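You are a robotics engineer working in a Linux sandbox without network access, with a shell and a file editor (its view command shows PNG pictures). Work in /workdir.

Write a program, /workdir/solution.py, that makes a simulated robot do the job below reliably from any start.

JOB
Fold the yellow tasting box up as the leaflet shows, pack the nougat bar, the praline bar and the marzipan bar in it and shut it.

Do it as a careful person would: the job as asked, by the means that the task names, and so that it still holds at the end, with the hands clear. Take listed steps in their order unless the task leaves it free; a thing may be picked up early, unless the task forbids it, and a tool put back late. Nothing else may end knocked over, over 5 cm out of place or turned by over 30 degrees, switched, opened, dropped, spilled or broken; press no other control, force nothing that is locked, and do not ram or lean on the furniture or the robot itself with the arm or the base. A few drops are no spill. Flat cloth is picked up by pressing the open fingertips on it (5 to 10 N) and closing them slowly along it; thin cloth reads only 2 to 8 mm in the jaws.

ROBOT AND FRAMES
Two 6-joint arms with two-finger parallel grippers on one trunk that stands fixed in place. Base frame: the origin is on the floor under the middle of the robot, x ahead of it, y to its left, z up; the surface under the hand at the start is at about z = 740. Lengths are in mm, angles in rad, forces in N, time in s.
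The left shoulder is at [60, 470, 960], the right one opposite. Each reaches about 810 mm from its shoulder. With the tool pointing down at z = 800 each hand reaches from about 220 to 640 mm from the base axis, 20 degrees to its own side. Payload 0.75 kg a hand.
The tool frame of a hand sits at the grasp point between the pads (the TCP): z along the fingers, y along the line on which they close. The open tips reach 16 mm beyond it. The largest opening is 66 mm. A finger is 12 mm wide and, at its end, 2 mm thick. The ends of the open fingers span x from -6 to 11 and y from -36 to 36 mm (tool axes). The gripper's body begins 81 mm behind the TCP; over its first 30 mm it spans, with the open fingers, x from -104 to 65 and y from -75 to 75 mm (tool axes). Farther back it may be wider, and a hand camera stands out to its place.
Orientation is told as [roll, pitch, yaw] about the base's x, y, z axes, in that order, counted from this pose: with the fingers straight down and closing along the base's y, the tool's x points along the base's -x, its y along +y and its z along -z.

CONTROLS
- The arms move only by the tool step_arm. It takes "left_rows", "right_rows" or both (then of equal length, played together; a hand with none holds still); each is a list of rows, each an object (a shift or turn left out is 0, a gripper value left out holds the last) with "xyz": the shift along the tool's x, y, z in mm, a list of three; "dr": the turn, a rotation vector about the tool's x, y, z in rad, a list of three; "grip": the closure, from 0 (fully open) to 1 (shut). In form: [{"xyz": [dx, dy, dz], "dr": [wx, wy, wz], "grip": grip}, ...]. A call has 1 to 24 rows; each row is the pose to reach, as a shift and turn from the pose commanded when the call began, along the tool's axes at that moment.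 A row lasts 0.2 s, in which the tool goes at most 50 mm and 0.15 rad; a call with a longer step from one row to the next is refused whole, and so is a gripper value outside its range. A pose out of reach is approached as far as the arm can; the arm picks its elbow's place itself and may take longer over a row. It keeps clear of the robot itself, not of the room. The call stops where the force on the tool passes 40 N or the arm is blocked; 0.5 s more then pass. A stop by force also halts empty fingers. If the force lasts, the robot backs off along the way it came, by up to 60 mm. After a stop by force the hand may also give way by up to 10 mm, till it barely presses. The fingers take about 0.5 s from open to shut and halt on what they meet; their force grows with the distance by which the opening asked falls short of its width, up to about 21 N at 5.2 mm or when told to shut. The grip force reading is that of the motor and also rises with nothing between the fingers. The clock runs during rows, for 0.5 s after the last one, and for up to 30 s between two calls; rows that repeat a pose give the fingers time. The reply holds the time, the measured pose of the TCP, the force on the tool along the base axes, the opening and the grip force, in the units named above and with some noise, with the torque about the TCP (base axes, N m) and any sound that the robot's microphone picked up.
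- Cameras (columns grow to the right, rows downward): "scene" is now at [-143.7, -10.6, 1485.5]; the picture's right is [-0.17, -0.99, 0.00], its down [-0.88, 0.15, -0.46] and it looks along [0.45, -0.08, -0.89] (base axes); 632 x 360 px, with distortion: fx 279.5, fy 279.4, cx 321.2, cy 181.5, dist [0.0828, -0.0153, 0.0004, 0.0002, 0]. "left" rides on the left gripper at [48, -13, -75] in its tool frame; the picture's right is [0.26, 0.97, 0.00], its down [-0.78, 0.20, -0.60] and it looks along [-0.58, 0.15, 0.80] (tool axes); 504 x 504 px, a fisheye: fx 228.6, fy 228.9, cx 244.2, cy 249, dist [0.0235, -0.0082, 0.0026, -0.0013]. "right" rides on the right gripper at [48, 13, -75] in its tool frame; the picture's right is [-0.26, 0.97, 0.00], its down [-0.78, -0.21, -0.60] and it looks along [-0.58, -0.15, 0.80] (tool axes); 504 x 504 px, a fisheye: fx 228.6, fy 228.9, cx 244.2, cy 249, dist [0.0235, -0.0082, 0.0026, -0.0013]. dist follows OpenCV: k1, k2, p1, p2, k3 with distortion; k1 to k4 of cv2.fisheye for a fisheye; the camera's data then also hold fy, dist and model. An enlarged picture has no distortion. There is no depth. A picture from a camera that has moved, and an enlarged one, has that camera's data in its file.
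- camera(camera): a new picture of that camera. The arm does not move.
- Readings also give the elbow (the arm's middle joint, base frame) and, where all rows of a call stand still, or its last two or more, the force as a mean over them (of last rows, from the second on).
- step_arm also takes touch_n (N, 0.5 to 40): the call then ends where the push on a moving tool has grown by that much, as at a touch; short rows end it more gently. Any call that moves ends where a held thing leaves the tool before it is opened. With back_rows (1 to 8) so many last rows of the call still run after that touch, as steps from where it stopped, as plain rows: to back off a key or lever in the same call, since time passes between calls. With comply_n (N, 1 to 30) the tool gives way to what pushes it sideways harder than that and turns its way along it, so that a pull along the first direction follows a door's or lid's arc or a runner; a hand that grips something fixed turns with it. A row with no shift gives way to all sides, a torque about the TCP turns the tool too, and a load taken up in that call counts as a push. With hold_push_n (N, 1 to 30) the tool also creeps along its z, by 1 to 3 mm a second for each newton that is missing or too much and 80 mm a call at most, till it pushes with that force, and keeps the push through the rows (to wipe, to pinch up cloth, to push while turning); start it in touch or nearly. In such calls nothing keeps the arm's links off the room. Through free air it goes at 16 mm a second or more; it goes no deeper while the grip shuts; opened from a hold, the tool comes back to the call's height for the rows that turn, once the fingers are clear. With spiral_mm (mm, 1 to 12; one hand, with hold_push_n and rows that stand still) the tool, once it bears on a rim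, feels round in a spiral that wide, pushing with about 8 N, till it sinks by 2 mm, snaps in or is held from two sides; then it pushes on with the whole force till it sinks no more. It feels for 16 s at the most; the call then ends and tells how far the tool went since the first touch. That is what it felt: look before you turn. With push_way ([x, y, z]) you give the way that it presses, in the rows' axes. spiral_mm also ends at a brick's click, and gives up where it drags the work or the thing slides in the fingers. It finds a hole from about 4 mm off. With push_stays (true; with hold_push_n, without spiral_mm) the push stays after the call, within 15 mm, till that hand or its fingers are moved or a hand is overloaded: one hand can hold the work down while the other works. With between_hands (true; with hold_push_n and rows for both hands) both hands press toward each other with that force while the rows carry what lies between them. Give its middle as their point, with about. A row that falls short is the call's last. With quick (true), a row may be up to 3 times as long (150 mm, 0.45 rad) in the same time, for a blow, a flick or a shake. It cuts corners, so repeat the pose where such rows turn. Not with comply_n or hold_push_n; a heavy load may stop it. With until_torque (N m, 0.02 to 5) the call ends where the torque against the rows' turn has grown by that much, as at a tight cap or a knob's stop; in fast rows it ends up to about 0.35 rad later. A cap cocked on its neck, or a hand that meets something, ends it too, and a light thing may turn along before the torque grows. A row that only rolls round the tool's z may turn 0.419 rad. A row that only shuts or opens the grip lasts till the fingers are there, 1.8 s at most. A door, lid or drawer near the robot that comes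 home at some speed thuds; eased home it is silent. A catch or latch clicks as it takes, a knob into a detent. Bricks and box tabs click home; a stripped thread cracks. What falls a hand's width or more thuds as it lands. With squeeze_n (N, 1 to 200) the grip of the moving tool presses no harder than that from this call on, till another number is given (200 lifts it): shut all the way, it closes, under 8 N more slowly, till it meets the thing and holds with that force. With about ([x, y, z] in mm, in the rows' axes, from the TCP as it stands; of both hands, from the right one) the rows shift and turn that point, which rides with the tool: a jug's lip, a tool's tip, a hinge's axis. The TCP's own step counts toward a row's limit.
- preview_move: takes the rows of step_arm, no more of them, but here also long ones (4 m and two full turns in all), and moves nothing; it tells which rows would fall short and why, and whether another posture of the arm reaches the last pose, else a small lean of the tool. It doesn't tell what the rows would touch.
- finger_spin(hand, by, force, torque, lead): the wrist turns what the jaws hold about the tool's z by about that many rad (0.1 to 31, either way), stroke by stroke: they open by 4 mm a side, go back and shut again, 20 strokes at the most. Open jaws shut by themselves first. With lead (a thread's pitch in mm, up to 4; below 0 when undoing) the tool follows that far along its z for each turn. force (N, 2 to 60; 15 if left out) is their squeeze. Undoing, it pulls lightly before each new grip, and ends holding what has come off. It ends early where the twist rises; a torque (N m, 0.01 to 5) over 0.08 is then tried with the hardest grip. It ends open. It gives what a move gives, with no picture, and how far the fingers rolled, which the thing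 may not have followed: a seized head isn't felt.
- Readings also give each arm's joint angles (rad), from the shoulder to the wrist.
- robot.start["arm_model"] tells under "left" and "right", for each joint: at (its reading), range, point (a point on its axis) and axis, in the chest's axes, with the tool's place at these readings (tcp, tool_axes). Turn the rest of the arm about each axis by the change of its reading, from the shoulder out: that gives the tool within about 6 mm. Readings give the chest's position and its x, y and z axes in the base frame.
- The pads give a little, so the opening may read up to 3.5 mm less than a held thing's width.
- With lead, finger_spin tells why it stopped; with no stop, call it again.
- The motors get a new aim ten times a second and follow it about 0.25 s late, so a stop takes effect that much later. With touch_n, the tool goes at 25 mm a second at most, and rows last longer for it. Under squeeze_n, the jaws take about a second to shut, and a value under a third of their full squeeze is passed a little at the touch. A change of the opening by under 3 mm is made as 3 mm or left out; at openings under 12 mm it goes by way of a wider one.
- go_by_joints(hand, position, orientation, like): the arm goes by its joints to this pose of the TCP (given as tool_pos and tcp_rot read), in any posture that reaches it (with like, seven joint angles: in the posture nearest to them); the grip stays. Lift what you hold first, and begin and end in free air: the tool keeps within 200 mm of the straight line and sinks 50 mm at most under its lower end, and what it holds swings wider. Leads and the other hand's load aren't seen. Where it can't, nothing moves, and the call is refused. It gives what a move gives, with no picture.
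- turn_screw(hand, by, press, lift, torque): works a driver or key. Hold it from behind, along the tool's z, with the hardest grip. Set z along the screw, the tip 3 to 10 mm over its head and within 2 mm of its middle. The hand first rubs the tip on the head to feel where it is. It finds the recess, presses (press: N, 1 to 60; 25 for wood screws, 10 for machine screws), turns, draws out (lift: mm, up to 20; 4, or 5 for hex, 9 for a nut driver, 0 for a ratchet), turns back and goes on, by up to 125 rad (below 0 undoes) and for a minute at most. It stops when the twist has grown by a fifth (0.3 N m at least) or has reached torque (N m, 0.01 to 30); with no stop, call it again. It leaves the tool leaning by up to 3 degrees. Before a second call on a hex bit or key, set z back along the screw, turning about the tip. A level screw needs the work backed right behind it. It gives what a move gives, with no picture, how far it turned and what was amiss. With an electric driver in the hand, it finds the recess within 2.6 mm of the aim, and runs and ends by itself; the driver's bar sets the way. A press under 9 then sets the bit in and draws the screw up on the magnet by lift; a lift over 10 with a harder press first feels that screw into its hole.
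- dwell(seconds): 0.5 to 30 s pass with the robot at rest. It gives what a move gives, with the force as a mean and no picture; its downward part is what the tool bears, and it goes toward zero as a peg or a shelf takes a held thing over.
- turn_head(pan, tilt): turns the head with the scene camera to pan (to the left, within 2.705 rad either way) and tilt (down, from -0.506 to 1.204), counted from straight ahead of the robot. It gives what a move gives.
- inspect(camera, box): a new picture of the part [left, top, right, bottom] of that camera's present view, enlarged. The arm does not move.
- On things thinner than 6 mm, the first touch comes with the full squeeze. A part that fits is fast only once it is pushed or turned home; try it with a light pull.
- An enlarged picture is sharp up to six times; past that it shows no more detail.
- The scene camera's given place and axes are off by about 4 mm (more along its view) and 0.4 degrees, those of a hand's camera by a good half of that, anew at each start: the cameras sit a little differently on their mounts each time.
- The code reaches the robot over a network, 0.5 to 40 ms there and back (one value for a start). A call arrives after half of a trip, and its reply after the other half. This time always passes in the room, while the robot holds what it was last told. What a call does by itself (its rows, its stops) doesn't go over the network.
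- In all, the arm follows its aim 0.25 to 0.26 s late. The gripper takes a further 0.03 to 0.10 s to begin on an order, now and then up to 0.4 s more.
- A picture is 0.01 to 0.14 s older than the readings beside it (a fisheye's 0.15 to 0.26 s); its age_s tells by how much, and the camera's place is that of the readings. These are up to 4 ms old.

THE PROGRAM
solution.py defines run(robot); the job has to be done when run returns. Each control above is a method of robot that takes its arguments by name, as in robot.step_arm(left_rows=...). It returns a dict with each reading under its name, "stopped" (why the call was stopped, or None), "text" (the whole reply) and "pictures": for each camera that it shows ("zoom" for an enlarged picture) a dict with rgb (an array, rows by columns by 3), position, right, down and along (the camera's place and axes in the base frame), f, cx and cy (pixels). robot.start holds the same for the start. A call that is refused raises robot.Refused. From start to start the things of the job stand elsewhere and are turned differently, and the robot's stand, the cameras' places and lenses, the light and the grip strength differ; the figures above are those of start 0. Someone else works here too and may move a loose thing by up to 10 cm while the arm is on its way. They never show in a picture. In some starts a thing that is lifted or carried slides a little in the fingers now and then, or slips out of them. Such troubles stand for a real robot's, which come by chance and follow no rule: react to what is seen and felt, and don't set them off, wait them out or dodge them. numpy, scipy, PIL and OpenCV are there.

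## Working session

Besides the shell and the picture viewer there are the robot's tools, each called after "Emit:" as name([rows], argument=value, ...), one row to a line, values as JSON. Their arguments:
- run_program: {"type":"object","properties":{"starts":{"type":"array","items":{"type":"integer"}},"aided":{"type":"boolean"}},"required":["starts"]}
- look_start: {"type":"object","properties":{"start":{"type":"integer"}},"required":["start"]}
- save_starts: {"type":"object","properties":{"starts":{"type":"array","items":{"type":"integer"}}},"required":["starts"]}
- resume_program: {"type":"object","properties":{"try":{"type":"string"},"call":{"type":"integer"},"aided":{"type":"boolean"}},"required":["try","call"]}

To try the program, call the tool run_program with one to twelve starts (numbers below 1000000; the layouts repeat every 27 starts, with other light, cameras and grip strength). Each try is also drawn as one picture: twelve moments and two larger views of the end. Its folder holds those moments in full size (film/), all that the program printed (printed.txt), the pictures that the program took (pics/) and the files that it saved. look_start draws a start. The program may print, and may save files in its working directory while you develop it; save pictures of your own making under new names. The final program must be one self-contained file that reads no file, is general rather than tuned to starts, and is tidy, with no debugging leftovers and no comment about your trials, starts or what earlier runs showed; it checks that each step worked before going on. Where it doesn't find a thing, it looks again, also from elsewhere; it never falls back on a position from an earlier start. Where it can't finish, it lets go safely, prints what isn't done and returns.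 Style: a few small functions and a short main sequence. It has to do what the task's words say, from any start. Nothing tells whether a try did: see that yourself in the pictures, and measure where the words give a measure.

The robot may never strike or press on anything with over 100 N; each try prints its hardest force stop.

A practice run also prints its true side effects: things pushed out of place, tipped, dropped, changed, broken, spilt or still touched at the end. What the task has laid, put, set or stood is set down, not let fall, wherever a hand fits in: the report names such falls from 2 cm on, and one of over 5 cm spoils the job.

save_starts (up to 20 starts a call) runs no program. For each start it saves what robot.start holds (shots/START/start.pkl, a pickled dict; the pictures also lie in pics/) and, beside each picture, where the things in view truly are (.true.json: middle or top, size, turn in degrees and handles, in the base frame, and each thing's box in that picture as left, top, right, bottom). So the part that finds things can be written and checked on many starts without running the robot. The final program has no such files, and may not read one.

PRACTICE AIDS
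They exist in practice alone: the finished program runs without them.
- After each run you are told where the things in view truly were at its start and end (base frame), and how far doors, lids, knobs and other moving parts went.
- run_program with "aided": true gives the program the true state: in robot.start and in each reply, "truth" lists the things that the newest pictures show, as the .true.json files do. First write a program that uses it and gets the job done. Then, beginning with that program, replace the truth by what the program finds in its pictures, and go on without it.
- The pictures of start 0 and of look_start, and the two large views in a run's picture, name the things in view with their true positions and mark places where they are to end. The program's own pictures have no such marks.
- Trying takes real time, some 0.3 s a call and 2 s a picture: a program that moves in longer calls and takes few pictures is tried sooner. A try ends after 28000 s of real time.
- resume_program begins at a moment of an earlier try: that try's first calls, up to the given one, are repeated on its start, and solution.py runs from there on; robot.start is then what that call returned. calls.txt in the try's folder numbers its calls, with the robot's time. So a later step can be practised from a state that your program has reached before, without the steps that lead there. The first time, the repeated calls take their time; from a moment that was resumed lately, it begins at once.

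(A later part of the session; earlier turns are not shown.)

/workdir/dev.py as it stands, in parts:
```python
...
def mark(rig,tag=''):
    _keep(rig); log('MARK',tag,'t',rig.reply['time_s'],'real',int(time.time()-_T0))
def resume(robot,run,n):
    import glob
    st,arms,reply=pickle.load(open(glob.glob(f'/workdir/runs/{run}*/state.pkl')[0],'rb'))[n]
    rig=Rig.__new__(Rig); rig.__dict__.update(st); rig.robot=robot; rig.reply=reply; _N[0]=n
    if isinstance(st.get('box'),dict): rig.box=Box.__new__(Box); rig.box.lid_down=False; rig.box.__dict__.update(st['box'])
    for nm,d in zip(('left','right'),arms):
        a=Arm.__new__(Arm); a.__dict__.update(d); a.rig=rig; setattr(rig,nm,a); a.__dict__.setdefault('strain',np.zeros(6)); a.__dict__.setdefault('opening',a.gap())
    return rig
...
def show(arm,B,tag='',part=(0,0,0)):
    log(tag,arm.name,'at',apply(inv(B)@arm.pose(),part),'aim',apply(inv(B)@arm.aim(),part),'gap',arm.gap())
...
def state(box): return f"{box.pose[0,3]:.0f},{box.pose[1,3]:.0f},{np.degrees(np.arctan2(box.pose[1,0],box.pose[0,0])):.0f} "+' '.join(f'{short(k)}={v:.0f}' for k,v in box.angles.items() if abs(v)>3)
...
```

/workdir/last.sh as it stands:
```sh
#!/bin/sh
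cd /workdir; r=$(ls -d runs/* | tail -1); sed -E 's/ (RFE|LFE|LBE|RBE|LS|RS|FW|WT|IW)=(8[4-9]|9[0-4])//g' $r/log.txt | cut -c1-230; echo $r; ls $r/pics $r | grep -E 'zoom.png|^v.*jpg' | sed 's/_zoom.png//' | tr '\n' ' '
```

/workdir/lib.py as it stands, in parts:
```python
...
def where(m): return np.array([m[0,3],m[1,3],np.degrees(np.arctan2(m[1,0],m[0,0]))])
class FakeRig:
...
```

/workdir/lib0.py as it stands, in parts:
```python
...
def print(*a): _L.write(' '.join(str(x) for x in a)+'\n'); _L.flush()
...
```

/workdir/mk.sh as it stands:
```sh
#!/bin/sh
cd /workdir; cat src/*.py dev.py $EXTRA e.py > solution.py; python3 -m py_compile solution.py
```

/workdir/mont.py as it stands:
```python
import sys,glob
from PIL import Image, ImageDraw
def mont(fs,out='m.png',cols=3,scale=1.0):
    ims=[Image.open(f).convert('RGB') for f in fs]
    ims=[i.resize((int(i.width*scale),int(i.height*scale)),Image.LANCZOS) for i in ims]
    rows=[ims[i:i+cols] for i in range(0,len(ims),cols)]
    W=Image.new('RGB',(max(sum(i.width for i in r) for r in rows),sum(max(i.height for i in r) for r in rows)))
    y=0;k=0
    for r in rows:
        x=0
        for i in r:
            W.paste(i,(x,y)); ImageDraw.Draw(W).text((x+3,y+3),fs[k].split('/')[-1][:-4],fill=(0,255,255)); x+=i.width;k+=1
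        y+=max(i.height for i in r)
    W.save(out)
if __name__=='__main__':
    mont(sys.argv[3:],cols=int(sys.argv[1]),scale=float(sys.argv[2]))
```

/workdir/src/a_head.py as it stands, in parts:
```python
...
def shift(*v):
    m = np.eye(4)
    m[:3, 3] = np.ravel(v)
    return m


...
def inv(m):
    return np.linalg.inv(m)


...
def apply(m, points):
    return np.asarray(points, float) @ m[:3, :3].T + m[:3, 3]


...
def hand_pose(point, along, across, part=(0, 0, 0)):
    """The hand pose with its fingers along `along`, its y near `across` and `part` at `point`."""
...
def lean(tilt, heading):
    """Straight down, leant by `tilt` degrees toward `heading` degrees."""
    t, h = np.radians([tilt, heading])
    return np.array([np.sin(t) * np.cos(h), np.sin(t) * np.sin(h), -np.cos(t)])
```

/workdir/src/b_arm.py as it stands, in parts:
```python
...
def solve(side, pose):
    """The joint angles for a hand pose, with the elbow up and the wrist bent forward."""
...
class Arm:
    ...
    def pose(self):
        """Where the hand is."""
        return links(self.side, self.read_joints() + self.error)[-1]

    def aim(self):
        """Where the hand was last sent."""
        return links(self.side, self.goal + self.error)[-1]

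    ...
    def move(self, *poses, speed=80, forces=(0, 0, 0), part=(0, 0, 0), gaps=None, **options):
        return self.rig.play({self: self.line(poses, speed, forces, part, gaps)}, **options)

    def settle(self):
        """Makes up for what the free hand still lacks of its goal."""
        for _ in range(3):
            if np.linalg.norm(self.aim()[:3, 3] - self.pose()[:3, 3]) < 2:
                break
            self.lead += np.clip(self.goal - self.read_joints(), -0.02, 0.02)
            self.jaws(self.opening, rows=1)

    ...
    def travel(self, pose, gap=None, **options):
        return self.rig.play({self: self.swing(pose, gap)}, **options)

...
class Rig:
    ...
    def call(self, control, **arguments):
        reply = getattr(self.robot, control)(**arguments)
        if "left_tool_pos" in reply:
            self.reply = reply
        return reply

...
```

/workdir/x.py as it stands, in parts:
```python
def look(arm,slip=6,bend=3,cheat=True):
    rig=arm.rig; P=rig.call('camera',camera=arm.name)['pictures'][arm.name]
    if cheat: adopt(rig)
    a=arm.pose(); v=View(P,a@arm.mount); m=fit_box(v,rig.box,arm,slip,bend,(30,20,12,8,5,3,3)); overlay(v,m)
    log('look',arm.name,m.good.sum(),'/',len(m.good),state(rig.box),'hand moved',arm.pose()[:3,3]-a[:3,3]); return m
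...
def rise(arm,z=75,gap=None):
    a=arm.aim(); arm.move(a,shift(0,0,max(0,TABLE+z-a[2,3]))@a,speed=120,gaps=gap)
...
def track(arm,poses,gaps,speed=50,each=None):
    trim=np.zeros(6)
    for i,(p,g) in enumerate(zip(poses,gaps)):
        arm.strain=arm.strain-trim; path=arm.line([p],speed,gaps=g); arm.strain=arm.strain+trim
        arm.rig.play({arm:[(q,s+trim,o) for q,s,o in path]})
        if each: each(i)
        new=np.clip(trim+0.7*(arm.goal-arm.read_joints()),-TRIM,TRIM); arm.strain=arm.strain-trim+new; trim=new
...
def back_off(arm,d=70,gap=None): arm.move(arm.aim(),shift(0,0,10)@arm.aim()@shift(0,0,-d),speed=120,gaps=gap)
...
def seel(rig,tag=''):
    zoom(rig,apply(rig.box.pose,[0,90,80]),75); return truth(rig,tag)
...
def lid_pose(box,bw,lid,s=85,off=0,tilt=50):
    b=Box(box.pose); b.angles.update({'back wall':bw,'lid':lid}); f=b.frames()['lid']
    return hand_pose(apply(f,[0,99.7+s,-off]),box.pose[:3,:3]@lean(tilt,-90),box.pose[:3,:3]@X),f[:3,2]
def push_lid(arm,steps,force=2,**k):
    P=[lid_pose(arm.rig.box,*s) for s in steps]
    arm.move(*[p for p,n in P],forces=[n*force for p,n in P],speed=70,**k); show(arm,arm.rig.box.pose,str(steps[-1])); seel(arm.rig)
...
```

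Emit:
resume_program(try="059_start9", call=361, aided=true)

```text
start 9: the program ran to its end; ended at 638 s after 5 calls; force stops 0; side effects: tasting lid is still touched; picture: runs/061_start9/film.png
truly, at the start (base frame, mm): yellow tasting box middle [389.0, -120.0, 741.0], turned -88.0 degrees; nougat bar middle [434.0, -333.0, 750.0], turned 38.0 degrees; yellow tasting box inside top [391.0, -120.0, 743.0], turned -88.0 degrees; praline bar middle [618.0, -309.0, 750.0], turned 114.0 degrees; marzipan bar middle [544.0, 343.0, 750.0], turned -80.0 degrees; yellow tasting box left front ear middle [305.0, -23.0, 741.0], turned to 0.0 degrees (shut 90.0, open 0.0); yellow tasting box right side middle [393.0, -220.0, 741.0], turned to 0.0 degrees (shut 90.0, open 0.0); yellow tasting box left side middle [386.0, -20.0, 741.0], turned to 0.0 degrees (shut 90.0, open 0.0); yellow tasting box right back ear middle [472.0, -217.0, 741.0], turned to 0.0 degrees (shut 90.0, open 0.0); yellow tasting box right front ear middle [312.0, -222.0, 741.0], turned to 0.0 degrees (shut 90.0, open 0.0); yellow tasting box wall top middle [287.0, -123.0, 741.0], turned to -0.0 degrees (shut 90.0, open 0.0); yellow tasting box front wall middle [309.0, -123.0, 741.0], turned to -0.0 degrees (shut 90.0, open 0.0); yellow tasting box inner wall middle [266.0, -124.0, 741.0], turned to -0.0 degrees (shut 90.0, open 0.0); yellow tasting box right lid wing middle [550.0, -205.0, 741.0], turned to 0.0 degrees (shut 90.0, open 0.0); yellow tasting box left back ear middle [465.0, -17.0, 741.0], turned to 0.0 degrees (shut 90.0, open 0.0); yellow tasting box back wall middle [470.0, -117.0, 741.0], turned to -0.0 degrees (shut 90.0, open 0.0)
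truly, at the end (base frame, mm): yellow tasting box middle [390.0, -100.0, 741.0], turned 3.0 degrees; nougat bar middle [434.0, -333.0, 750.0], turned 38.0 degrees; yellow tasting box inside top [390.0, -98.0, 743.0], turned 3.0 degrees; praline bar middle [618.0, -309.0, 750.0], turned 114.0 degrees; marzipan bar middle [544.0, 343.0, 750.0], turned -80.0 degrees; yellow tasting box lid middle [390.0, -91.0, 798.0], turned to 70.2 degrees (shut 90.0, open 0.0); yellow tasting box lid flap middle [393.0, -156.0, 813.0], turned to 44.6 degrees (shut 90.0, open 0.0); yellow tasting box wall top middle [394.0, -158.0, 779.0], turned to 88.9 degrees (shut 90.0, open 0.0); yellow tasting box front wall middle [394.0, -161.0, 760.0], turned to 89.1 degrees (shut 90.0, open 0.0); yellow tasting box inner wall middle [393.0, -154.0, 760.0], turned to 90.0 degrees (shut 90.0, open 0.0); yellow tasting box back wall middle [387.0, -38.0, 760.0], turned to 89.2 degrees (shut 90.0, open 0.0); yellow tasting box left lid wing middle [316.0, -101.0, 787.0], turned to 100.6 degrees (shut 90.0, open 0.0); yellow tasting box right lid wing middle [466.0, -94.0, 787.0], turned to 94.9 degrees (shut 90.0, open 0.0); yellow tasting box left back ear middle [327.0, -44.0, 760.0], turned to 89.4 degrees (shut 90.0, open 0.0); yellow tasting box right back ear middle [448.0, -38.0, 760.0], turned to 89.4 degrees (shut 90.0, open 0.0); yellow tasting box left side middle [309.0, -104.0, 760.0], turned to 89.1 degrees (shut 90.0, open 0.0)
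truly, parts that move: yellow tasting box left front ear turns from 90 (shut) to 0 (open) degrees: 0 at the start, 0 to 0 on the way, 0 at the end; yellow tasting box right side turns from 90 (shut) to 0 (open) degrees: 0 at the start, 0 to 89.1 on the way, 89.1 at the end; yellow tasting box left side turns from 90 (shut) to 0 (open) degrees: 0 at the start, 0 to 89.1 on the way, 89.1 at the end; yellow tasting box right back ear turns from 90 (shut) to 0 (open) degrees: 0 at the start, 0 to 90.1 on the way, 89.4 at the end; yellow tasting box right front ear turns from 90 (shut) to 0 (open) degrees: 0 at the start, 0 to 0 on the way, 0 at the end; yellow tasting box wall top turns from 90 (shut) to 0 (open) degrees: -0 at the start, -0 to 90.8 on the way, 88.9 at the end; yellow tasting box front wall turns from 90 (shut) to 0 (open) degrees: -0 at the start, -0 to 90.7 on the way, 89.1 at the end; yellow tasting box inner wall turns from 90 (shut) to 0 (open) degrees: -0 at the start, -0 to 90 on the way, 90 at the end
```

```bash
cd /workdir && ./last.sh; r=$(ls -d runs/* | tail -1); python3 mont.py 4 0.5 $(ls $r/pics/*zoom.png | tail -12)
```

```text
#362 (90, 65, 65) left at [-6.5  1.7 66.6] aim [ 0.   3.2 68.5] gap 0.0
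#363   TRUE  389,-98,3 lid=71 flap=45 BW=88 LLW=101 RLW=95
#365 (90, 68, 65) left at [-5.4  0.4 65.2] aim [ 0.   1.8 65.4] gap 0.0
#366   TRUE  390,-100,3 lid=70 flap=45 BW=89 LLW=101 RLW=95
#366 MARK holder off t 638.2 real 6
#366 EXC [('experiment', 844), ('move', 227), ('play', 272), ('commands', 216)] Trouble('the right hand cannot reach there')
runs/061_start9
400 402 405 
```

View /workdir/m.png

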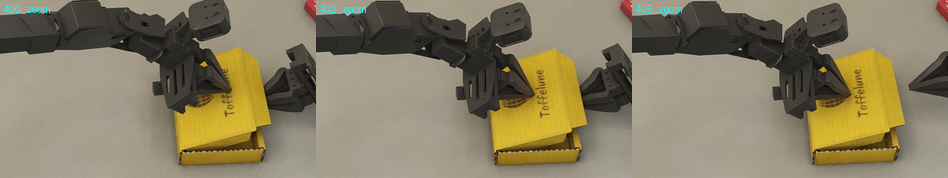

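```bash
cd /workdir && cat > t.py <<'E'
from lib import *
np.set_printoptions(precision=2)
rig=FakeRig('061',366); box=rig.box; R=rig.right
print(state(box) if 0 else where(box.pose), R.goal, R.error)
for t in (62,50,40,30,22,15):
    T=lambda y,z,t=22:box.pose@hand_pose([0,y,z],lean(t,90),-Y,[0,-1.7,0])
    print(t,solve(1,T(-90,48,t)),solve(1,T(-48,40,t)))
E
python3 t.py
```

```text
[397.85 -94.93   1.69] [0.27 0.58 2.08 1.52 1.03 2.13] [ 0.    0.01 -0.01  0.01  0.    0.  ]
62 [0.27 0.66 2.05 1.57 1.03 2.06] [0.38 0.7  2.   1.66 0.98 2.08]
50 [0.34 0.56 2.05 1.4  0.84 2.29] [0.44 0.6  1.99 1.46 0.78 2.32]
40 [0.4  0.5  2.02 1.16 0.71 2.56] [0.5  0.55 1.95 1.2  0.66 2.62]
30 [0.48 0.46 1.97 0.85 0.65 2.91] [0.57 0.53 1.88 0.84 0.61 3.01]
22 [ 0.54  0.46  1.91  0.57  0.66 -3.07] [ 0.63  0.53  1.82  0.54  0.65 -2.96]
15 [ 0.59  0.47  1.85  0.34  0.71 -2.83] [ 0.67  0.54  1.75  0.32  0.72 -2.73]
```

```bash
cd /workdir && cat > e.py <<'E'
def experiment(robot):
    rig=resume(robot,'061',366); L,R=rig.left,rig.right; box=rig.box; Rm=box.pose[:3,:3]
    T=lambda y,z,t=22:box.pose@hand_pose([0,y,z],lean(t,90),Y,[0,1.7,0])
    R.move(shift(0,-60,50)@R.aim()); R.travel(T(-150,90)); R.move(T(-90,46)); R.settle(); show(R,box.pose); look(R); R.move(T(-82,44)); R.settle(); seel(rig); mark(rig)
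    def each(i): show(R,box.pose); seel(rig); mark(rig)
    track(R,[T(-66,44),T(-56,44),T(-48,44),T(-48,44),T(-49,36)],[0]*5,each=each)
    for a,f in ((76,5),(84,7)): push_lid(L,[(90,a,65)],f); show(R,box.pose); mark(rig)
    R.move(T(-58,52),T(-90,70)); seel(rig,'right off'); push_lid(L,[(90,92,65)],10,rest=10); mark(rig); push_lid(L,[(90,90,65,60)],0); rig.call('dwell',seconds=20); seel(rig); mark(rig)
E
EXTRA="x.py" ./mk.sh
```

```text
(no output)
```

Emit:
resume_program(try="061_start9", call=366, aided=true)

```text
start 9: the program ran to its end; ended at 684 s after 30 calls; force stops 0; side effects: tasting lid is still touched; picture: runs/062_start9/film.png
truly, at the start (base frame, mm): yellow tasting box middle [389.0, -120.0, 741.0], turned -88.0 degrees; nougat bar middle [434.0, -333.0, 750.0], turned 38.0 degrees; yellow tasting box inside top [391.0, -120.0, 743.0], turned -88.0 degrees; praline bar middle [618.0, -309.0, 750.0], turned 114.0 degrees; marzipan bar middle [544.0, 343.0, 750.0], turned -80.0 degrees; yellow tasting box left front ear middle [305.0, -23.0, 741.0], turned to 0.0 degrees (shut 90.0, open 0.0); yellow tasting box right side middle [393.0, -220.0, 741.0], turned to 0.0 degrees (shut 90.0, open 0.0); yellow tasting box left side middle [386.0, -20.0, 741.0], turned to 0.0 degrees (shut 90.0, open 0.0); yellow tasting box right back ear middle [472.0, -217.0, 741.0], turned to 0.0 degrees (shut 90.0, open 0.0); yellow tasting box right front ear middle [312.0, -222.0, 741.0], turned to 0.0 degrees (shut 90.0, open 0.0); yellow tasting box wall top middle [287.0, -123.0, 741.0], turned to -0.0 degrees (shut 90.0, open 0.0); yellow tasting box front wall middle [309.0, -123.0, 741.0], turned to -0.0 degrees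 (shut 90.0, open 0.0); yellow tasting box inner wall middle [266.0, -124.0, 741.0], turned to -0.0 degrees (shut 90.0, open 0.0); yellow tasting box right lid wing middle [550.0, -205.0, 741.0], turned to 0.0 degrees (shut 90.0, open 0.0); yellow tasting box left back ear middle [465.0, -17.0, 741.0], turned to 0.0 degrees (shut 90.0, open 0.0); yellow tasting box back wall middle [470.0, -117.0, 741.0], turned to -0.0 degrees (shut 90.0, open 0.0)
truly, at the end (base frame, mm): yellow tasting box middle [395.0, -128.0, 741.0], turned 3.0 degrees; nougat bar middle [434.0, -333.0, 750.0], turned 38.0 degrees; yellow tasting box inside top [395.0, -126.0, 743.0], turned 3.0 degrees; praline bar middle [618.0, -309.0, 750.0], turned 114.0 degrees; marzipan bar middle [544.0, 343.0, 750.0], turned -80.0 degrees; yellow tasting box lid middle [393.0, -85.0, 821.0], turned to 61.2 degrees (shut 90.0, open 0.0); yellow tasting box wall top middle [399.0, -186.0, 779.0], turned to 88.8 degrees (shut 90.0, open 0.0); yellow tasting box lid flap middle [396.0, -130.0, 874.0], turned to 18.1 degrees (shut 90.0, open 0.0); yellow tasting box front wall middle [399.0, -190.0, 760.0], turned to 89.2 degrees (shut 90.0, open 0.0); yellow tasting box inner wall middle [399.0, -182.0, 760.0], turned to 90.1 degrees (shut 90.0, open 0.0); yellow tasting box left lid wing middle [319.0, -101.0, 815.0], turned to 100.6 degrees (shut 90.0, open 0.0); yellow tasting box left front ear middle [340.0, -190.0, 760.0], turned to 89.4 degrees (shut 90.0, open 0.0); yellow tasting box right lid wing middle [469.0, -93.0, 815.0], turned to 94.9 degrees (shut 90.0, open 0.0); yellow tasting box back wall middle [391.0, -59.0, 758.0], turned to 65.5 degrees (shut 90.0, open 0.0); yellow tasting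 box left back ear middle [332.0, -72.0, 760.0], turned to 87.2 degrees (shut 90.0, open 0.0); yellow tasting box right back ear middle [452.0, -65.0, 760.0], turned to 88.0 degrees (shut 90.0, open 0.0)
truly, parts that move: yellow tasting box left front ear turns from 90 (shut) to 0 (open) degrees: 0 at the start, 0 to 90.9 on the way, 89.4 at the end; yellow tasting box right side turns from 90 (shut) to 0 (open) degrees: 0 at the start, 0 to 89.1 on the way, 89.1 at the end; yellow tasting box left side turns from 90 (shut) to 0 (open) degrees: 0 at the start, 0 to 89.1 on the way, 89.1 at the end; yellow tasting box right back ear turns from 90 (shut) to 0 (open) degrees: 0 at the start, 0 to 90.1 on the way, 88 at the end; yellow tasting box right front ear turns from 90 (shut) to 0 (open) degrees: 0 at the start, 0 to 0 on the way, 0 at the end; yellow tasting box wall top turns from 90 (shut) to 0 (open) degrees: -0 at the start, -0 to 90.8 on the way, 88.8 at the end; yellow tasting box front wall turns from 90 (shut) to 0 (open) degrees: -0 at the start, -0 to 90.8 on the way, 89.2 at the end; yellow tasting box inner wall turns from 90 (shut) to 0 (open) degrees: -0 at the start, -0 to 90.1 on the way, 90.1 at the end
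```

```bash
cd /workdir && ./last.sh; r=$(ls -d runs/* | tail -1); python3 mont.py 4 0.5 $(ls $r/pics/*zoom.png | tail -12)
```

```text
#370  right at [  0.9 -92.5  44.8] aim [  0.  -91.6  45.4] gap 0.0
#371   TRUE  390,-100,3 lid=70 flap=45 BW=90 LLW=101 RLW=95
#371 look right 148 / 283 397,-92,2 BW=91 lid=69 flap=45 RLW=95 LLW=101 hand moved [ 3.  -1.6  3.1]
#374   TRUE  390,-100,3 lid=70 flap=45 BW=90 LLW=101 RLW=95
#374 MARK  t 651.1 real 24
#375  right at [  1.3 -75.7  39.8] aim [  0.  -67.6  43.4] gap 0.0
#376   TRUE  391,-100,3 lid=70 flap=54 BW=90 LLW=101 RLW=95
#376 MARK  t 652.1 real 26
#377  right at [ -2.7 -59.   41.6] aim [  0.  -57.6  43.4] gap 0.0
#378   TRUE  391,-89,2 flap=73 lid=73 LLW=101 BW=90 RLW=95
#378 MARK  t 653.0 real 28
#379  right at [  1.  -51.6  43. ] aim [ -0.  -49.6  43.4] gap 0.0
#380   TRUE  393,-84,3 flap=79 lid=73 LLW=101 BW=90 RLW=95
#380 MARK  t 653.7 real 30
#381  right at [  1.2 -50.9  43. ] aim [ -0.  -49.6  43.4] gap 0.0
#382   TRUE  393,-84,3 flap=80 lid=73 LLW=101 BW=90 RLW=95
#382 MARK  t 654.5 real 32
#383  right at [  2.1 -48.6  43.4] aim [  0.  -50.6  35.4] gap 0.0
#384   TRUE  394,-83,3 flap=83 lid=73 LLW=101 RLW=95 BW=91
#384 MARK  t 655.2 real 34
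#385 (90, 76, 65) left at [-0.5 -2.5 62.6] aim [ 0.  -1.2 56.9] gap 0.0
#386   TRUE  394,-83,3 flap=84 lid=74 LLW=101 BW=91 RLW=95
#386  right at [  2.3 -48.2  43.4] aim [  0.  -50.6  35.4] gap 0.0
#386 MARK  t 655.9 real 36
#387 (90, 84, 65) left at [ 0.4 -3.8 62.8] aim [-0. -3. 48.] gap 0.0
#388   TRUE  394,-83,3 flap=84 lid=74 LLW=101 BW=91 RLW=95 LBE=98
#388  right at [  2.5 -48.5  43.2] aim [  0.  -50.6  35.4] gap 0.0
#388 MARK  t 656.8 real 38
#390   TRUE right off 393,-80,2 lid=86 flap=24 LLW=101 BW=91 RLW=95
#391 (90, 92, 65) left at [ 5.6 -1.9 45.9] aim [ 0.  -3.5 38.9] gap 0.0
#392   TRUE  393,-80,2 lid=89 flap=2 BW=90 RLW=95 LLW=101
#392 MARK  t 661.3 real 48
#393 (90, 90, 65, 60) left at [ -0.7  -3.6 100.2] aim [ -0.   -3.5 101.2] gap 0.0
#394   TRUE  395,-126,3 lid=61 flap=18 LLW=101 RLW=95 BW=66
#396   TRUE  395,-128,3 lid=61 flap=18 LLW=101 RLW=95 BW=66
#396 MARK  t 683.5 real 77
runs/062_start9
v371.jpg 406 414 416 418 420 422 424 426 428 430 432 434 437 
```

View /workdir/m.png

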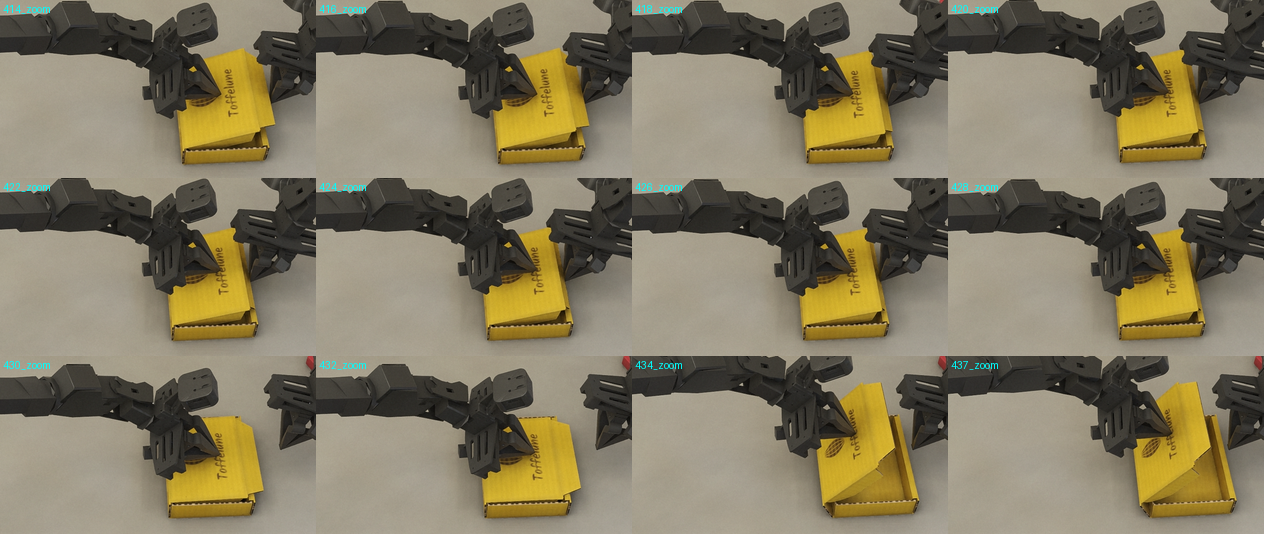

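```bash
cd /workdir
cat > t.py <<'E'
from lib import *
np.set_printoptions(precision=2)
rig=FakeRig('062',374); box=rig.box; L=rig.left
print(where(box.pose), L.goal, L.error)
for a in (Y,-Y):
  for t,y,z in ((55,195,18),(50,130,90),(50,60,125),(40,10,75),(30,34,46),(30,34,26)):
    print(t,solve(-1,box.pose@hand_pose([0,y,z],lean(t,-90),a)))
E
python3 t.py
```

```text
[396.53 -91.9    1.82] [ 0.89  0.87  1.26  1.11  0.56 -1.49] [-0.02 -0.    0.01  0.03 -0.02 -0.05]
55 [ 0.53  0.71  1.95  1.74  0.78 -0.98]
50 [ 0.68  0.57  1.78  1.4   0.63 -0.43]
50 [ 0.79  0.62  1.53  1.16  0.6  -0.05]
40 [0.89 0.84 1.19 0.71 0.64 0.44]
30 [0.9  0.88 1.16 0.46 0.73 0.64]
30 [0.9  0.91 1.16 0.48 0.7  0.61]
55 [0.54 0.7  1.97 1.77 0.78 2.13]
50 [0.69 0.56 1.81 1.42 0.62 2.7 ]
50 [0.8  0.61 1.56 1.18 0.59 3.08]
40 [ 0.9   0.83  1.22  0.71  0.63 -2.7 ]
30 [ 0.91  0.86  1.18  0.47  0.72 -2.5 ]
30 [ 0.91  0.9   1.18  0.49  0.68 -2.53]
```

```bash
cd /workdir && cat > e.py <<'E'
def experiment(robot):
    rig=resume(robot,'062',374); L,R=rig.left,rig.right; box=rig.box; Rm=box.pose[:3,:3]
    T=lambda y,z,t=22:box.pose@hand_pose([0,y,z],lean(t,90),Y,[0,1.7,0])
    def V(a,g=66,s=57,t=30):
        p,n=lid_pose(box,90,a,s); return box.pose@hand_pose(apply(inv(box.pose),p[:3,3]),lean(t,-90),Y,[0,-g/2,0])
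    L.travel(V(66,0,60,40)); seel(rig,'rolled'); L.move(V(67,66,55),gaps=66,forces=[0,0,-3],rest=2); look(L); L.move(V(68),forces=[0,0,-3]); show(L,box.pose,'V',[0,34,0]); seel(rig); mark(rig)
    def each(i): show(R,box.pose); show(L,box.pose,'V',[0,34,0]); seel(rig); mark(rig)
    track(R,[T(-62,45),T(-52,45),T(-44,45),T(-44,45),T(-46,36)],[0]*5,each=each)
    for a,f in ((76,5),(84,7)): L.move(V(a),forces=Rm@[0,-3,-f]); each(0)
    R.move(T(-58,52),T(-90,70)); seel(rig,'right off'); L.move(V(92),forces=[0,0,-10],rest=10); each(0); rise(L,120); rig.call('dwell',seconds=20); seel(rig); mark(rig)
E
EXTRA="x.py" ./mk.sh
```

```text
(no output)
```

Emit:
resume_program(try="062_start9", call=374, aided=true)

```text
start 9: the program ran to its end; ended at 690 s after 27 calls; force stops 0; side effects: tasting lid is still touched; picture: runs/063_start9/film.png
truly, at the start (base frame, mm): yellow tasting box middle [389.0, -120.0, 741.0], turned -88.0 degrees; nougat bar middle [434.0, -333.0, 750.0], turned 38.0 degrees; yellow tasting box inside top [391.0, -120.0, 743.0], turned -88.0 degrees; praline bar middle [618.0, -309.0, 750.0], turned 114.0 degrees; marzipan bar middle [544.0, 343.0, 750.0], turned -80.0 degrees; yellow tasting box left front ear middle [305.0, -23.0, 741.0], turned to 0.0 degrees (shut 90.0, open 0.0); yellow tasting box right side middle [393.0, -220.0, 741.0], turned to 0.0 degrees (shut 90.0, open 0.0); yellow tasting box left side middle [386.0, -20.0, 741.0], turned to 0.0 degrees (shut 90.0, open 0.0); yellow tasting box right back ear middle [472.0, -217.0, 741.0], turned to 0.0 degrees (shut 90.0, open 0.0); yellow tasting box right front ear middle [312.0, -222.0, 741.0], turned to 0.0 degrees (shut 90.0, open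 0.0); yellow tasting box wall top middle [287.0, -123.0, 741.0], turned to -0.0 degrees (shut 90.0, open 0.0); yellow tasting box front wall middle [309.0, -123.0, 741.0], turned to -0.0 degrees (shut 90.0, open 0.0); yellow tasting box inner wall middle [266.0, -124.0, 741.0], turned to -0.0 degrees (shut 90.0, open 0.0); yellow tasting box right lid wing middle [550.0, -205.0, 741.0], turned to 0.0 degrees (shut 90.0, open 0.0); yellow tasting box left back ear middle [465.0, -17.0, 741.0], turned to 0.0 degrees (shut 90.0, open 0.0); yellow tasting box back wall middle [470.0, -117.0, 741.0], turned to -0.0 degrees (shut 90.0, open 0.0)
truly, at the end (base frame, mm): yellow tasting box middle [392.0, -113.0, 741.0], turned 5.0 degrees; nougat bar middle [434.0, -333.0, 750.0], turned 38.0 degrees; yellow tasting box inside top [392.0, -111.0, 743.0], turned 5.0 degrees; marzipan bar middle [544.0, 343.0, 750.0], turned -80.0 degrees; yellow tasting box wall top middle [398.0, -171.0, 779.0], turned to 88.8 degrees (shut 90.0, open 0.0); yellow tasting box lid middle [386.0, -53.0, 825.0], turned to 55.5 degrees (shut 90.0, open 0.0); yellow tasting box lid flap middle [390.0, -87.0, 884.0], turned to 37.2 degrees (shut 90.0, open 0.0); yellow tasting box front wall middle [398.0, -175.0, 760.0], turned to 89.2 degrees (shut 90.0, open 0.0); yellow tasting box inner wall middle [397.0, -168.0, 760.0], turned to 90.1 degrees (shut 90.0, open 0.0); yellow tasting box left front ear middle [339.0, -177.0, 760.0], turned to 89.4 degrees (shut 90.0, open 0.0); yellow tasting box right lid wing middle [463.0, -60.0, 822.0], turned to 94.3 degrees (shut 90.0, open 0.0); yellow tasting box left lid wing middle [313.0, -74.0, 822.0], turned to 99.6 degrees (shut 90.0, open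 0.0); yellow tasting box back wall middle [385.0, -42.0, 757.0], turned to 57.1 degrees (shut 90.0, open 0.0); yellow tasting box left side middle [311.0, -121.0, 760.0], turned to 89.0 degrees (shut 90.0, open 0.0); yellow tasting box right side middle [473.0, -105.0, 760.0], turned to 89.0 degrees (shut 90.0, open 0.0); yellow tasting box right back ear middle [447.0, -49.0, 760.0], turned to 87.8 degrees (shut 90.0, open 0.0)
truly, parts that move: yellow tasting box left front ear turns from 90 (shut) to 0 (open) degrees: 0 at the start, 0 to 89.4 on the way, 89.4 at the end; yellow tasting box right side turns from 90 (shut) to 0 (open) degrees: 0 at the start, 0 to 89.1 on the way, 89 at the end; yellow tasting box left side turns from 90 (shut) to 0 (open) degrees: 0 at the start, 0 to 89.1 on the way, 89 at the end; yellow tasting box right back ear turns from 90 (shut) to 0 (open) degrees: 0 at the start, 0 to 110.5 on the way, 87.8 at the end; yellow tasting box right front ear turns from 90 (shut) to 0 (open) degrees: 0 at the start, 0 to 0 on the way, 0 at the end; yellow tasting box wall top turns from 90 (shut) to 0 (open) degrees: -0 at the start, -0 to 88.9 on the way, 88.8 at the end; yellow tasting box front wall turns from 90 (shut) to 0 (open) degrees: -0 at the start, -0 to 89.8 on the way, 89.2 at the end; yellow tasting box inner wall turns from 90 (shut) to 0 (open) degrees: -0 at the start, -0 to 90.1 on the way, 90.1 at the end
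```

```bash
cd /workdir && ./last.sh | grep -v MARK; r=$(ls -d runs/* | tail -1); python3 mont.py 4 0.5 $(ls $r/pics/*zoom.png | tail -12)
```

```text
#376   TRUE rolled 390,-109,3 lid=61 flap=45 BW=85 RLW=95 LLW=101
#378   TRUE  391,-73,6 lid=89 flap=38 BW=85 RLW=94 LLW=100
#378 look left 80 / 155 390,-81,5 BW=83 lid=91 flap=39 RLW=94 LLW=100 hand moved [-4.4 -6.7  1.2]
#379 V left at [ 1.1 60.6 42.8] aim [-0.  67.2 28.9] gap 65.0
#380   TRUE  387,-58,7 lid=89 flap=38 BW=85 RLW=94 LLW=100
#381  right at [  0.4 -64.7  43.8] aim [  0.  -63.6  44.4] gap 0.0
#381 V left at [ 1.2 60.9 42.8] aim [-0.  67.2 28.9] gap 65.0
#382   TRUE  387,-58,7 lid=89 flap=38 BW=85 RLW=94 LLW=100
#383  right at [ -0.1 -53.8  44.7] aim [ -0.  -53.6  44.4] gap 0.0
#383 V left at [ 1.2 61.  42.8] aim [-0.  67.2 28.9] gap 65.0
#384   TRUE  387,-58,7 flap=38 lid=89 BW=85 RLW=94 LLW=100
#385  right at [  0.4 -46.4  43.4] aim [ -0.  -45.6  44.4] gap 0.0
#385 V left at [ 1.1 61.  42.8] aim [-0.  67.2 28.9] gap 65.0
#386   TRUE  387,-58,7 flap=38 lid=89 BW=85 RLW=94 LLW=100
#387  right at [  0.7 -44.8  43.6] aim [ -0.  -45.6  44.4] gap 0.0
#387 V left at [ 1.1 61.  42.8] aim [-0.  67.2 28.9] gap 65.0
#388   TRUE  387,-58,7 flap=38 lid=89 BW=85 RLW=94 LLW=100
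#389  right at [  1.4 -47.1  38.9] aim [ -0.  -47.6  35.4] gap 0.0
#389 V left at [ 1.2 61.1 43. ] aim [-0.  67.2 28.9] gap 65.0
#390   TRUE  387,-58,7 flap=40 lid=89 BW=85 RLW=94 LLW=100
#391  right at [  0.9 -51.4  34. ] aim [ -0.  -47.6  35.4] gap 0.0
#391 V left at [ 1.1 55.9 43.1] aim [-0.  64.6 21.4] gap 65.8
#392   TRUE  387,-58,7 flap=38 lid=84 BW=91 RLW=94 LLW=100
#393  right at [  1.5 -53.4  33.6] aim [ -0.  -47.6  35.4] gap 0.0
#393 V left at [ 1.7 52.6 43. ] aim [-0.  63.  13.6] gap 65.8
#394   TRUE  388,-61,7 flap=43 lid=83 BW=92 RLW=94 RBE=106 LLW=100 LBE=105
#396   TRUE right off 388,-62,7 lid=85 BW=92 flap=28 RBE=110 RLW=94 LBE=110 LLW=100
#397  right at [ -0.2 -94.3  70.9] aim [  0.  -91.6  69.4] gap 0.0
#397 V left at [ 1.6 52.2 41.3] aim [-0.  62.5  5.7] gap 63.8
#398   TRUE  388,-62,7 lid=86 BW=92 flap=21 RBE=105 RLW=94 LBE=105 LLW=100
#401   TRUE  392,-113,5 lid=56 flap=37 RLW=94 LLW=100 BW=57
runs/063_start9
v378.jpg 416 418 422 424 426 428 430 432 434 436 438 440 444 
```

View /workdir/m.png

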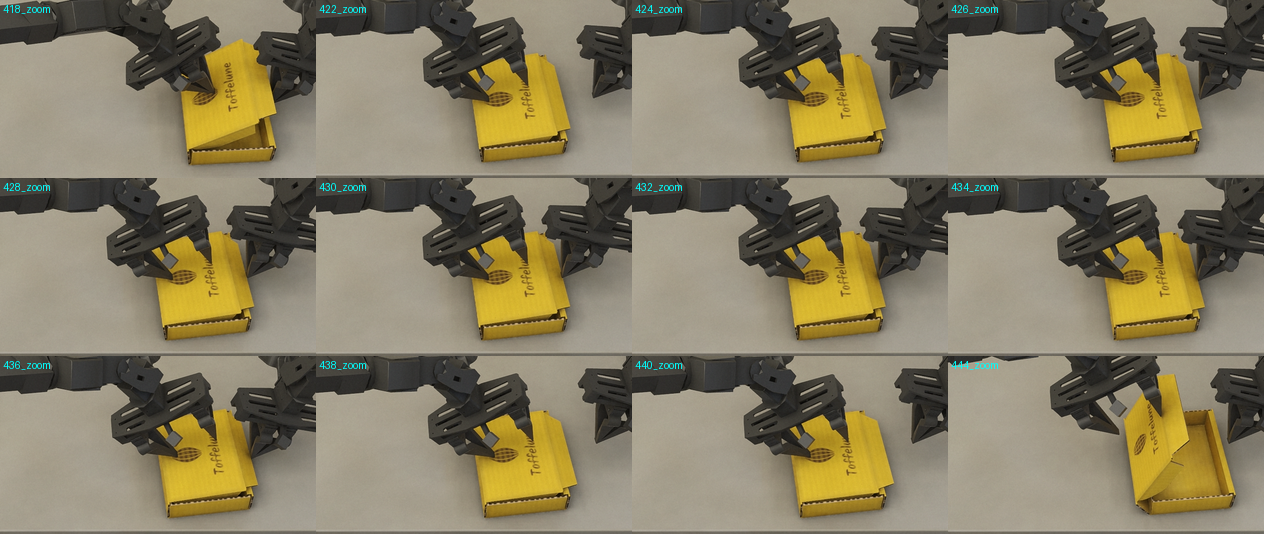

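```bash
cd /workdir
cat > e.py <<'E'
def experiment(robot):
    rig=resume(robot,'059',361); L,R=rig.left,rig.right; box=rig.box; Rm=box.pose[:3,:3]
    T=lambda y,z,t=22:box.pose@hand_pose([0,y,z],lean(t,90),Y,[0,1.7,0])
    def V(bw,a,t,s=57,off=0):
        p,n=lid_pose(box,bw,a,s,off); return box.pose@hand_pose(apply(inv(box.pose),p[:3,3]),lean(t,-90),Y,[0,-33,0])
    push_lid(L,[(90,48),(88,30),(60,15),(45,10,85,30)],0)
    L.travel(V(45,10,50,70,35),gap=66,rest=2); look(L); Rm=box.pose[:3,:3]; mark(rig,'open behind')
    S=[(50,18,50,70),(75,20,50,65),(88,32,45,60),(90,50,35,57),(90,60,30,57),(90,66,28,57)]
    for ss in (S[:3],S[3:]):
        L.move(*[V(*s) for s in ss],forces=[lid_pose(box,*s[:2])[1]*3 for s in ss],part=[0,-33,0],speed=70); show(L,box.pose,'V',[0,34,0]); seel(rig)
    mark(rig,'lid 66'); back_off(R,40); R.move(shift(0,-60,50)@R.aim()); R.travel(T(-150,90)); R.move(T(-92,46)); R.settle(); look(R); R.move(T(-82,45)); R.settle(); seel(rig); mark(rig,'ready')
    def each(i): show(R,box.pose); show(L,box.pose,'V',[0,34,0]); seel(rig); mark(rig)
    track(R,[T(-62,45),T(-52,45),T(-44,45),T(-44,45),T(-46,36)],[0]*5,each=each)
    a0=L.aim()
    for a,f in ((8,5),(16,7)): L.move(shift(0,0,-a)@a0,forces=Rm@[0,-3,-f]); each(0)
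    R.move(T(-58,52),T(-90,70)); seel(rig,'right off'); L.move(shift(0,0,-24)@a0,forces=[0,0,-10],rest=10); each(0); rise(L,120); rig.call('dwell',seconds=20); seel(rig); mark(rig)
E
EXTRA="x.py" ./mk.sh
```

```text
(no output)
```

Emit:
resume_program(try="059_start9", call=361, aided=true)

```text
start 9: the program ran to its end; ended at 695 s after 40 calls; force stops 0; side effects: none; picture: runs/064_start9/film.png
truly, at the start (base frame, mm): yellow tasting box middle [389.0, -120.0, 741.0], turned -88.0 degrees; nougat bar middle [434.0, -333.0, 750.0], turned 38.0 degrees; yellow tasting box inside top [391.0, -120.0, 743.0], turned -88.0 degrees; praline bar middle [618.0, -309.0, 750.0], turned 114.0 degrees; marzipan bar middle [544.0, 343.0, 750.0], turned -80.0 degrees; yellow tasting box left front ear middle [305.0, -23.0, 741.0], turned to 0.0 degrees (shut 90.0, open 0.0); yellow tasting box right side middle [393.0, -220.0, 741.0], turned to 0.0 degrees (shut 90.0, open 0.0); yellow tasting box left side middle [386.0, -20.0, 741.0], turned to 0.0 degrees (shut 90.0, open 0.0); yellow tasting box right back ear middle [472.0, -217.0, 741.0], turned to 0.0 degrees (shut 90.0, open 0.0); yellow tasting box right front ear middle [312.0, -222.0, 741.0], turned to 0.0 degrees (shut 90.0, open 0.0); yellow tasting box wall top middle [287.0, -123.0, 741.0], turned to -0.0 degrees (shut 90.0, open 0.0); yellow tasting box front wall middle [309.0, -123.0, 741.0], turned to -0.0 degrees (shut 90.0, open 0.0); yellow tasting box inner wall middle [266.0, -124.0, 741.0], turned to -0.0 degrees (shut 90.0, open 0.0); yellow tasting box right lid wing middle [550.0, -205.0, 741.0], turned to 0.0 degrees (shut 90.0, open 0.0); yellow tasting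 box left back ear middle [465.0, -17.0, 741.0], turned to 0.0 degrees (shut 90.0, open 0.0); yellow tasting box back wall middle [470.0, -117.0, 741.0], turned to -0.0 degrees (shut 90.0, open 0.0)
truly, at the end (base frame, mm): yellow tasting box middle [391.0, -98.0, 741.0], turned 1.0 degrees; nougat bar middle [434.0, -333.0, 750.0], turned 38.0 degrees; yellow tasting box inside top [391.0, -96.0, 743.0], turned 1.0 degrees; praline bar middle [618.0, -309.0, 750.0], turned 114.0 degrees; marzipan bar middle [544.0, 343.0, 750.0], turned -80.0 degrees; yellow tasting box wall top middle [393.0, -156.0, 779.0], turned to 90.0 degrees (shut 90.0, open 0.0); yellow tasting box front wall middle [393.0, -160.0, 760.0], turned to 89.2 degrees (shut 90.0, open 0.0); yellow tasting box inner wall middle [393.0, -153.0, 760.0], turned to 88.9 degrees (shut 90.0, open 0.0); yellow tasting box lid flap middle [393.0, -148.0, 758.0], turned to 82.2 degrees (shut 90.0, open 0.0); yellow tasting box lid middle [391.0, -91.0, 775.0], turned to 96.9 degrees (shut 90.0, open 0.0); yellow tasting box back wall middle [390.0, -35.0, 760.0], turned to 86.4 degrees (shut 90.0, open 0.0); yellow tasting box left back ear middle [330.0, -41.0, 760.0], turned to 89.2 degrees (shut 90.0, open 0.0); yellow tasting box right lid wing middle [467.0, -90.0, 762.0], turned to 94.6 degrees (shut 90.0, open 0.0); yellow tasting box left lid wing middle [317.0, -94.0, 762.0], turned to 99.8 degrees (shut 90.0, open 0.0); yellow tasting box right side middle [473.0, -96.0, 760.0], turned to 89.8 degrees (shut 90.0, open 0.0); yellow tasting box left side middle [310.0, -100.0, 760.0], turned to 89.8 degrees (shut 90.0, open 0.0)
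truly, parts that move: yellow tasting box left front ear turns from 90 (shut) to 0 (open) degrees: 0 at the start, 0 to 89.4 on the way, 89.4 at the end; yellow tasting box right side turns from 90 (shut) to 0 (open) degrees: 0 at the start, 0 to 89.8 on the way, 89.8 at the end; yellow tasting box left side turns from 90 (shut) to 0 (open) degrees: 0 at the start, 0 to 89.8 on the way, 89.8 at the end; yellow tasting box right back ear turns from 90 (shut) to 0 (open) degrees: 0 at the start, 0 to 90.1 on the way, 90 at the end; yellow tasting box right front ear turns from 90 (shut) to 0 (open) degrees: 0 at the start, 0 to 0 on the way, 0 at the end; yellow tasting box wall top turns from 90 (shut) to 0 (open) degrees: -0 at the start, -0 to 91.9 on the way, 90 at the end; yellow tasting box front wall turns from 90 (shut) to 0 (open) degrees: -0 at the start, -0 to 90.7 on the way, 89.2 at the end; yellow tasting box inner wall turns from 90 (shut) to 0 (open) degrees: -0 at the start, -0 to 90 on the way, 88.9 at the end
```

```bash
cd /workdir && ./last.sh | grep -v 'MARK  t' | sed -E 's/ (RLW|LLW)=[0-9]+//g'; r=$(ls -d runs/* | tail -1); python3 mont.py 4 0.5 $(ls $r/pics/*zoom.png | tail -12)
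```

```text
#362 (45, 10, 85, 30) left at [ -1.9 162.8  81.6] aim [  0.  163.1  80.1] gap 0.0
#363   TRUE  389,-98,3 lid=31 flap=50 BW=47
#365   TRUE  389,-98,3 lid=31 BW=47 flap=50
#365 look left 44 / 160 396,-97,3 BW=47 lid=31 flap=50 hand moved [ 1.9  1.6 -0.4]
#365 MARK open behind t 642.6 real 14
#366 V left at [-9.5 75.4 47.1] aim [-0.  81.5 45. ] gap 65.9
#367   TRUE  389,-98,3 lid=48 BW=80 flap=50
#368 V left at [-7.  67.1 33.4] aim [-0.  69.2 32.8] gap 65.9
#369   TRUE  389,-98,3 flap=50 lid=65 BW=91
#369 MARK lid 66 t 647.0 real 22
#375   TRUE  389,-98,3 lid=66 BW=91 flap=50
#375 look right 92 / 307 393,-97,2 BW=92 lid=65 flap=50 hand moved [-1.7 -4.  -5.7]
#380   TRUE  389,-98,3 lid=66 flap=50 BW=91
#380 MARK ready t 662.6 real 46
#381  right at [ -1.7 -69.4  42.6] aim [ -0.  -63.6  44.4] gap 0.0
#381 V left at [-3.8 67.2 33. ] aim [ 2.5 69.1 32.8] gap 65.8
#382   TRUE  389,-97,3 flap=54 lid=66 BW=90
#383  right at [  2.8 -63.7  38. ] aim [ -0.  -53.6  44.4] gap 0.0
#383 V left at [-0.4 68.5 33.9] aim [ 2.5 69.1 32.8] gap 65.5
#384   TRUE  393,-96,4 flap=70 lid=65 BW=90
#385  right at [  0.1 -46.   41.9] aim [  0.  -45.6  44.4] gap 0.0
#385 V left at [-0.  67.9 36.5] aim [ 2.5 69.1 32.8] gap 65.8
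#386   TRUE  393,-98,3 flap=112 lid=62 BW=91
#387  right at [ -0.3 -43.6  42.4] aim [  0.  -45.6  44.4] gap 0.0
#387 V left at [ 0.1 67.9 36.5] aim [ 2.5 69.1 32.8] gap 65.6
#388   TRUE  393,-98,3 flap=115 lid=62 BW=90
#389  right at [ -0.9 -44.2  38.4] aim [ -0.  -47.6  35.4] gap 0.0
#389 V left at [-0.4 68.1 34.7] aim [ 2.5 69.1 32.8] gap 65.6
#390   TRUE  393,-98,3 flap=113 lid=65 BW=90
#391  right at [ -1.1 -46.8  36.3] aim [ -0.  -47.6  35.4] gap 0.0
#391 V left at [-0.3 64.9 32.2] aim [ 2.5 69.1 24.8] gap 65.8
#392   TRUE  393,-99,3 flap=112 lid=66 BW=91
#393  right at [ -1.2 -48.1  35.5] aim [ -0.  -47.6  35.4] gap 0.0
#393 V left at [-0.2 64.4 30.5] aim [ 2.5 69.1 16.8] gap 66.0
#394   TRUE  393,-99,3 flap=111 lid=67 BW=91
#396   TRUE right off 385,-98,2 BW=86 lid=93 flap=86
#397  right at [ -1.4 -92.3  71.9] aim [ -0.  -91.6  69.4] gap 0.0
#397 V left at [-5.4 72.4  6.1] aim [ 2.5 69.1  8.8] gap 66.0
#398   TRUE  387,-94,2 BW=86 lid=97 flap=82
#401   TRUE  391,-98,1 flap=82 lid=97 BW=86
runs/064_start9
v365.jpg v375.jpg 400 402 406 408 419 421 423 425 427 429 431 433 436 438 441 
```

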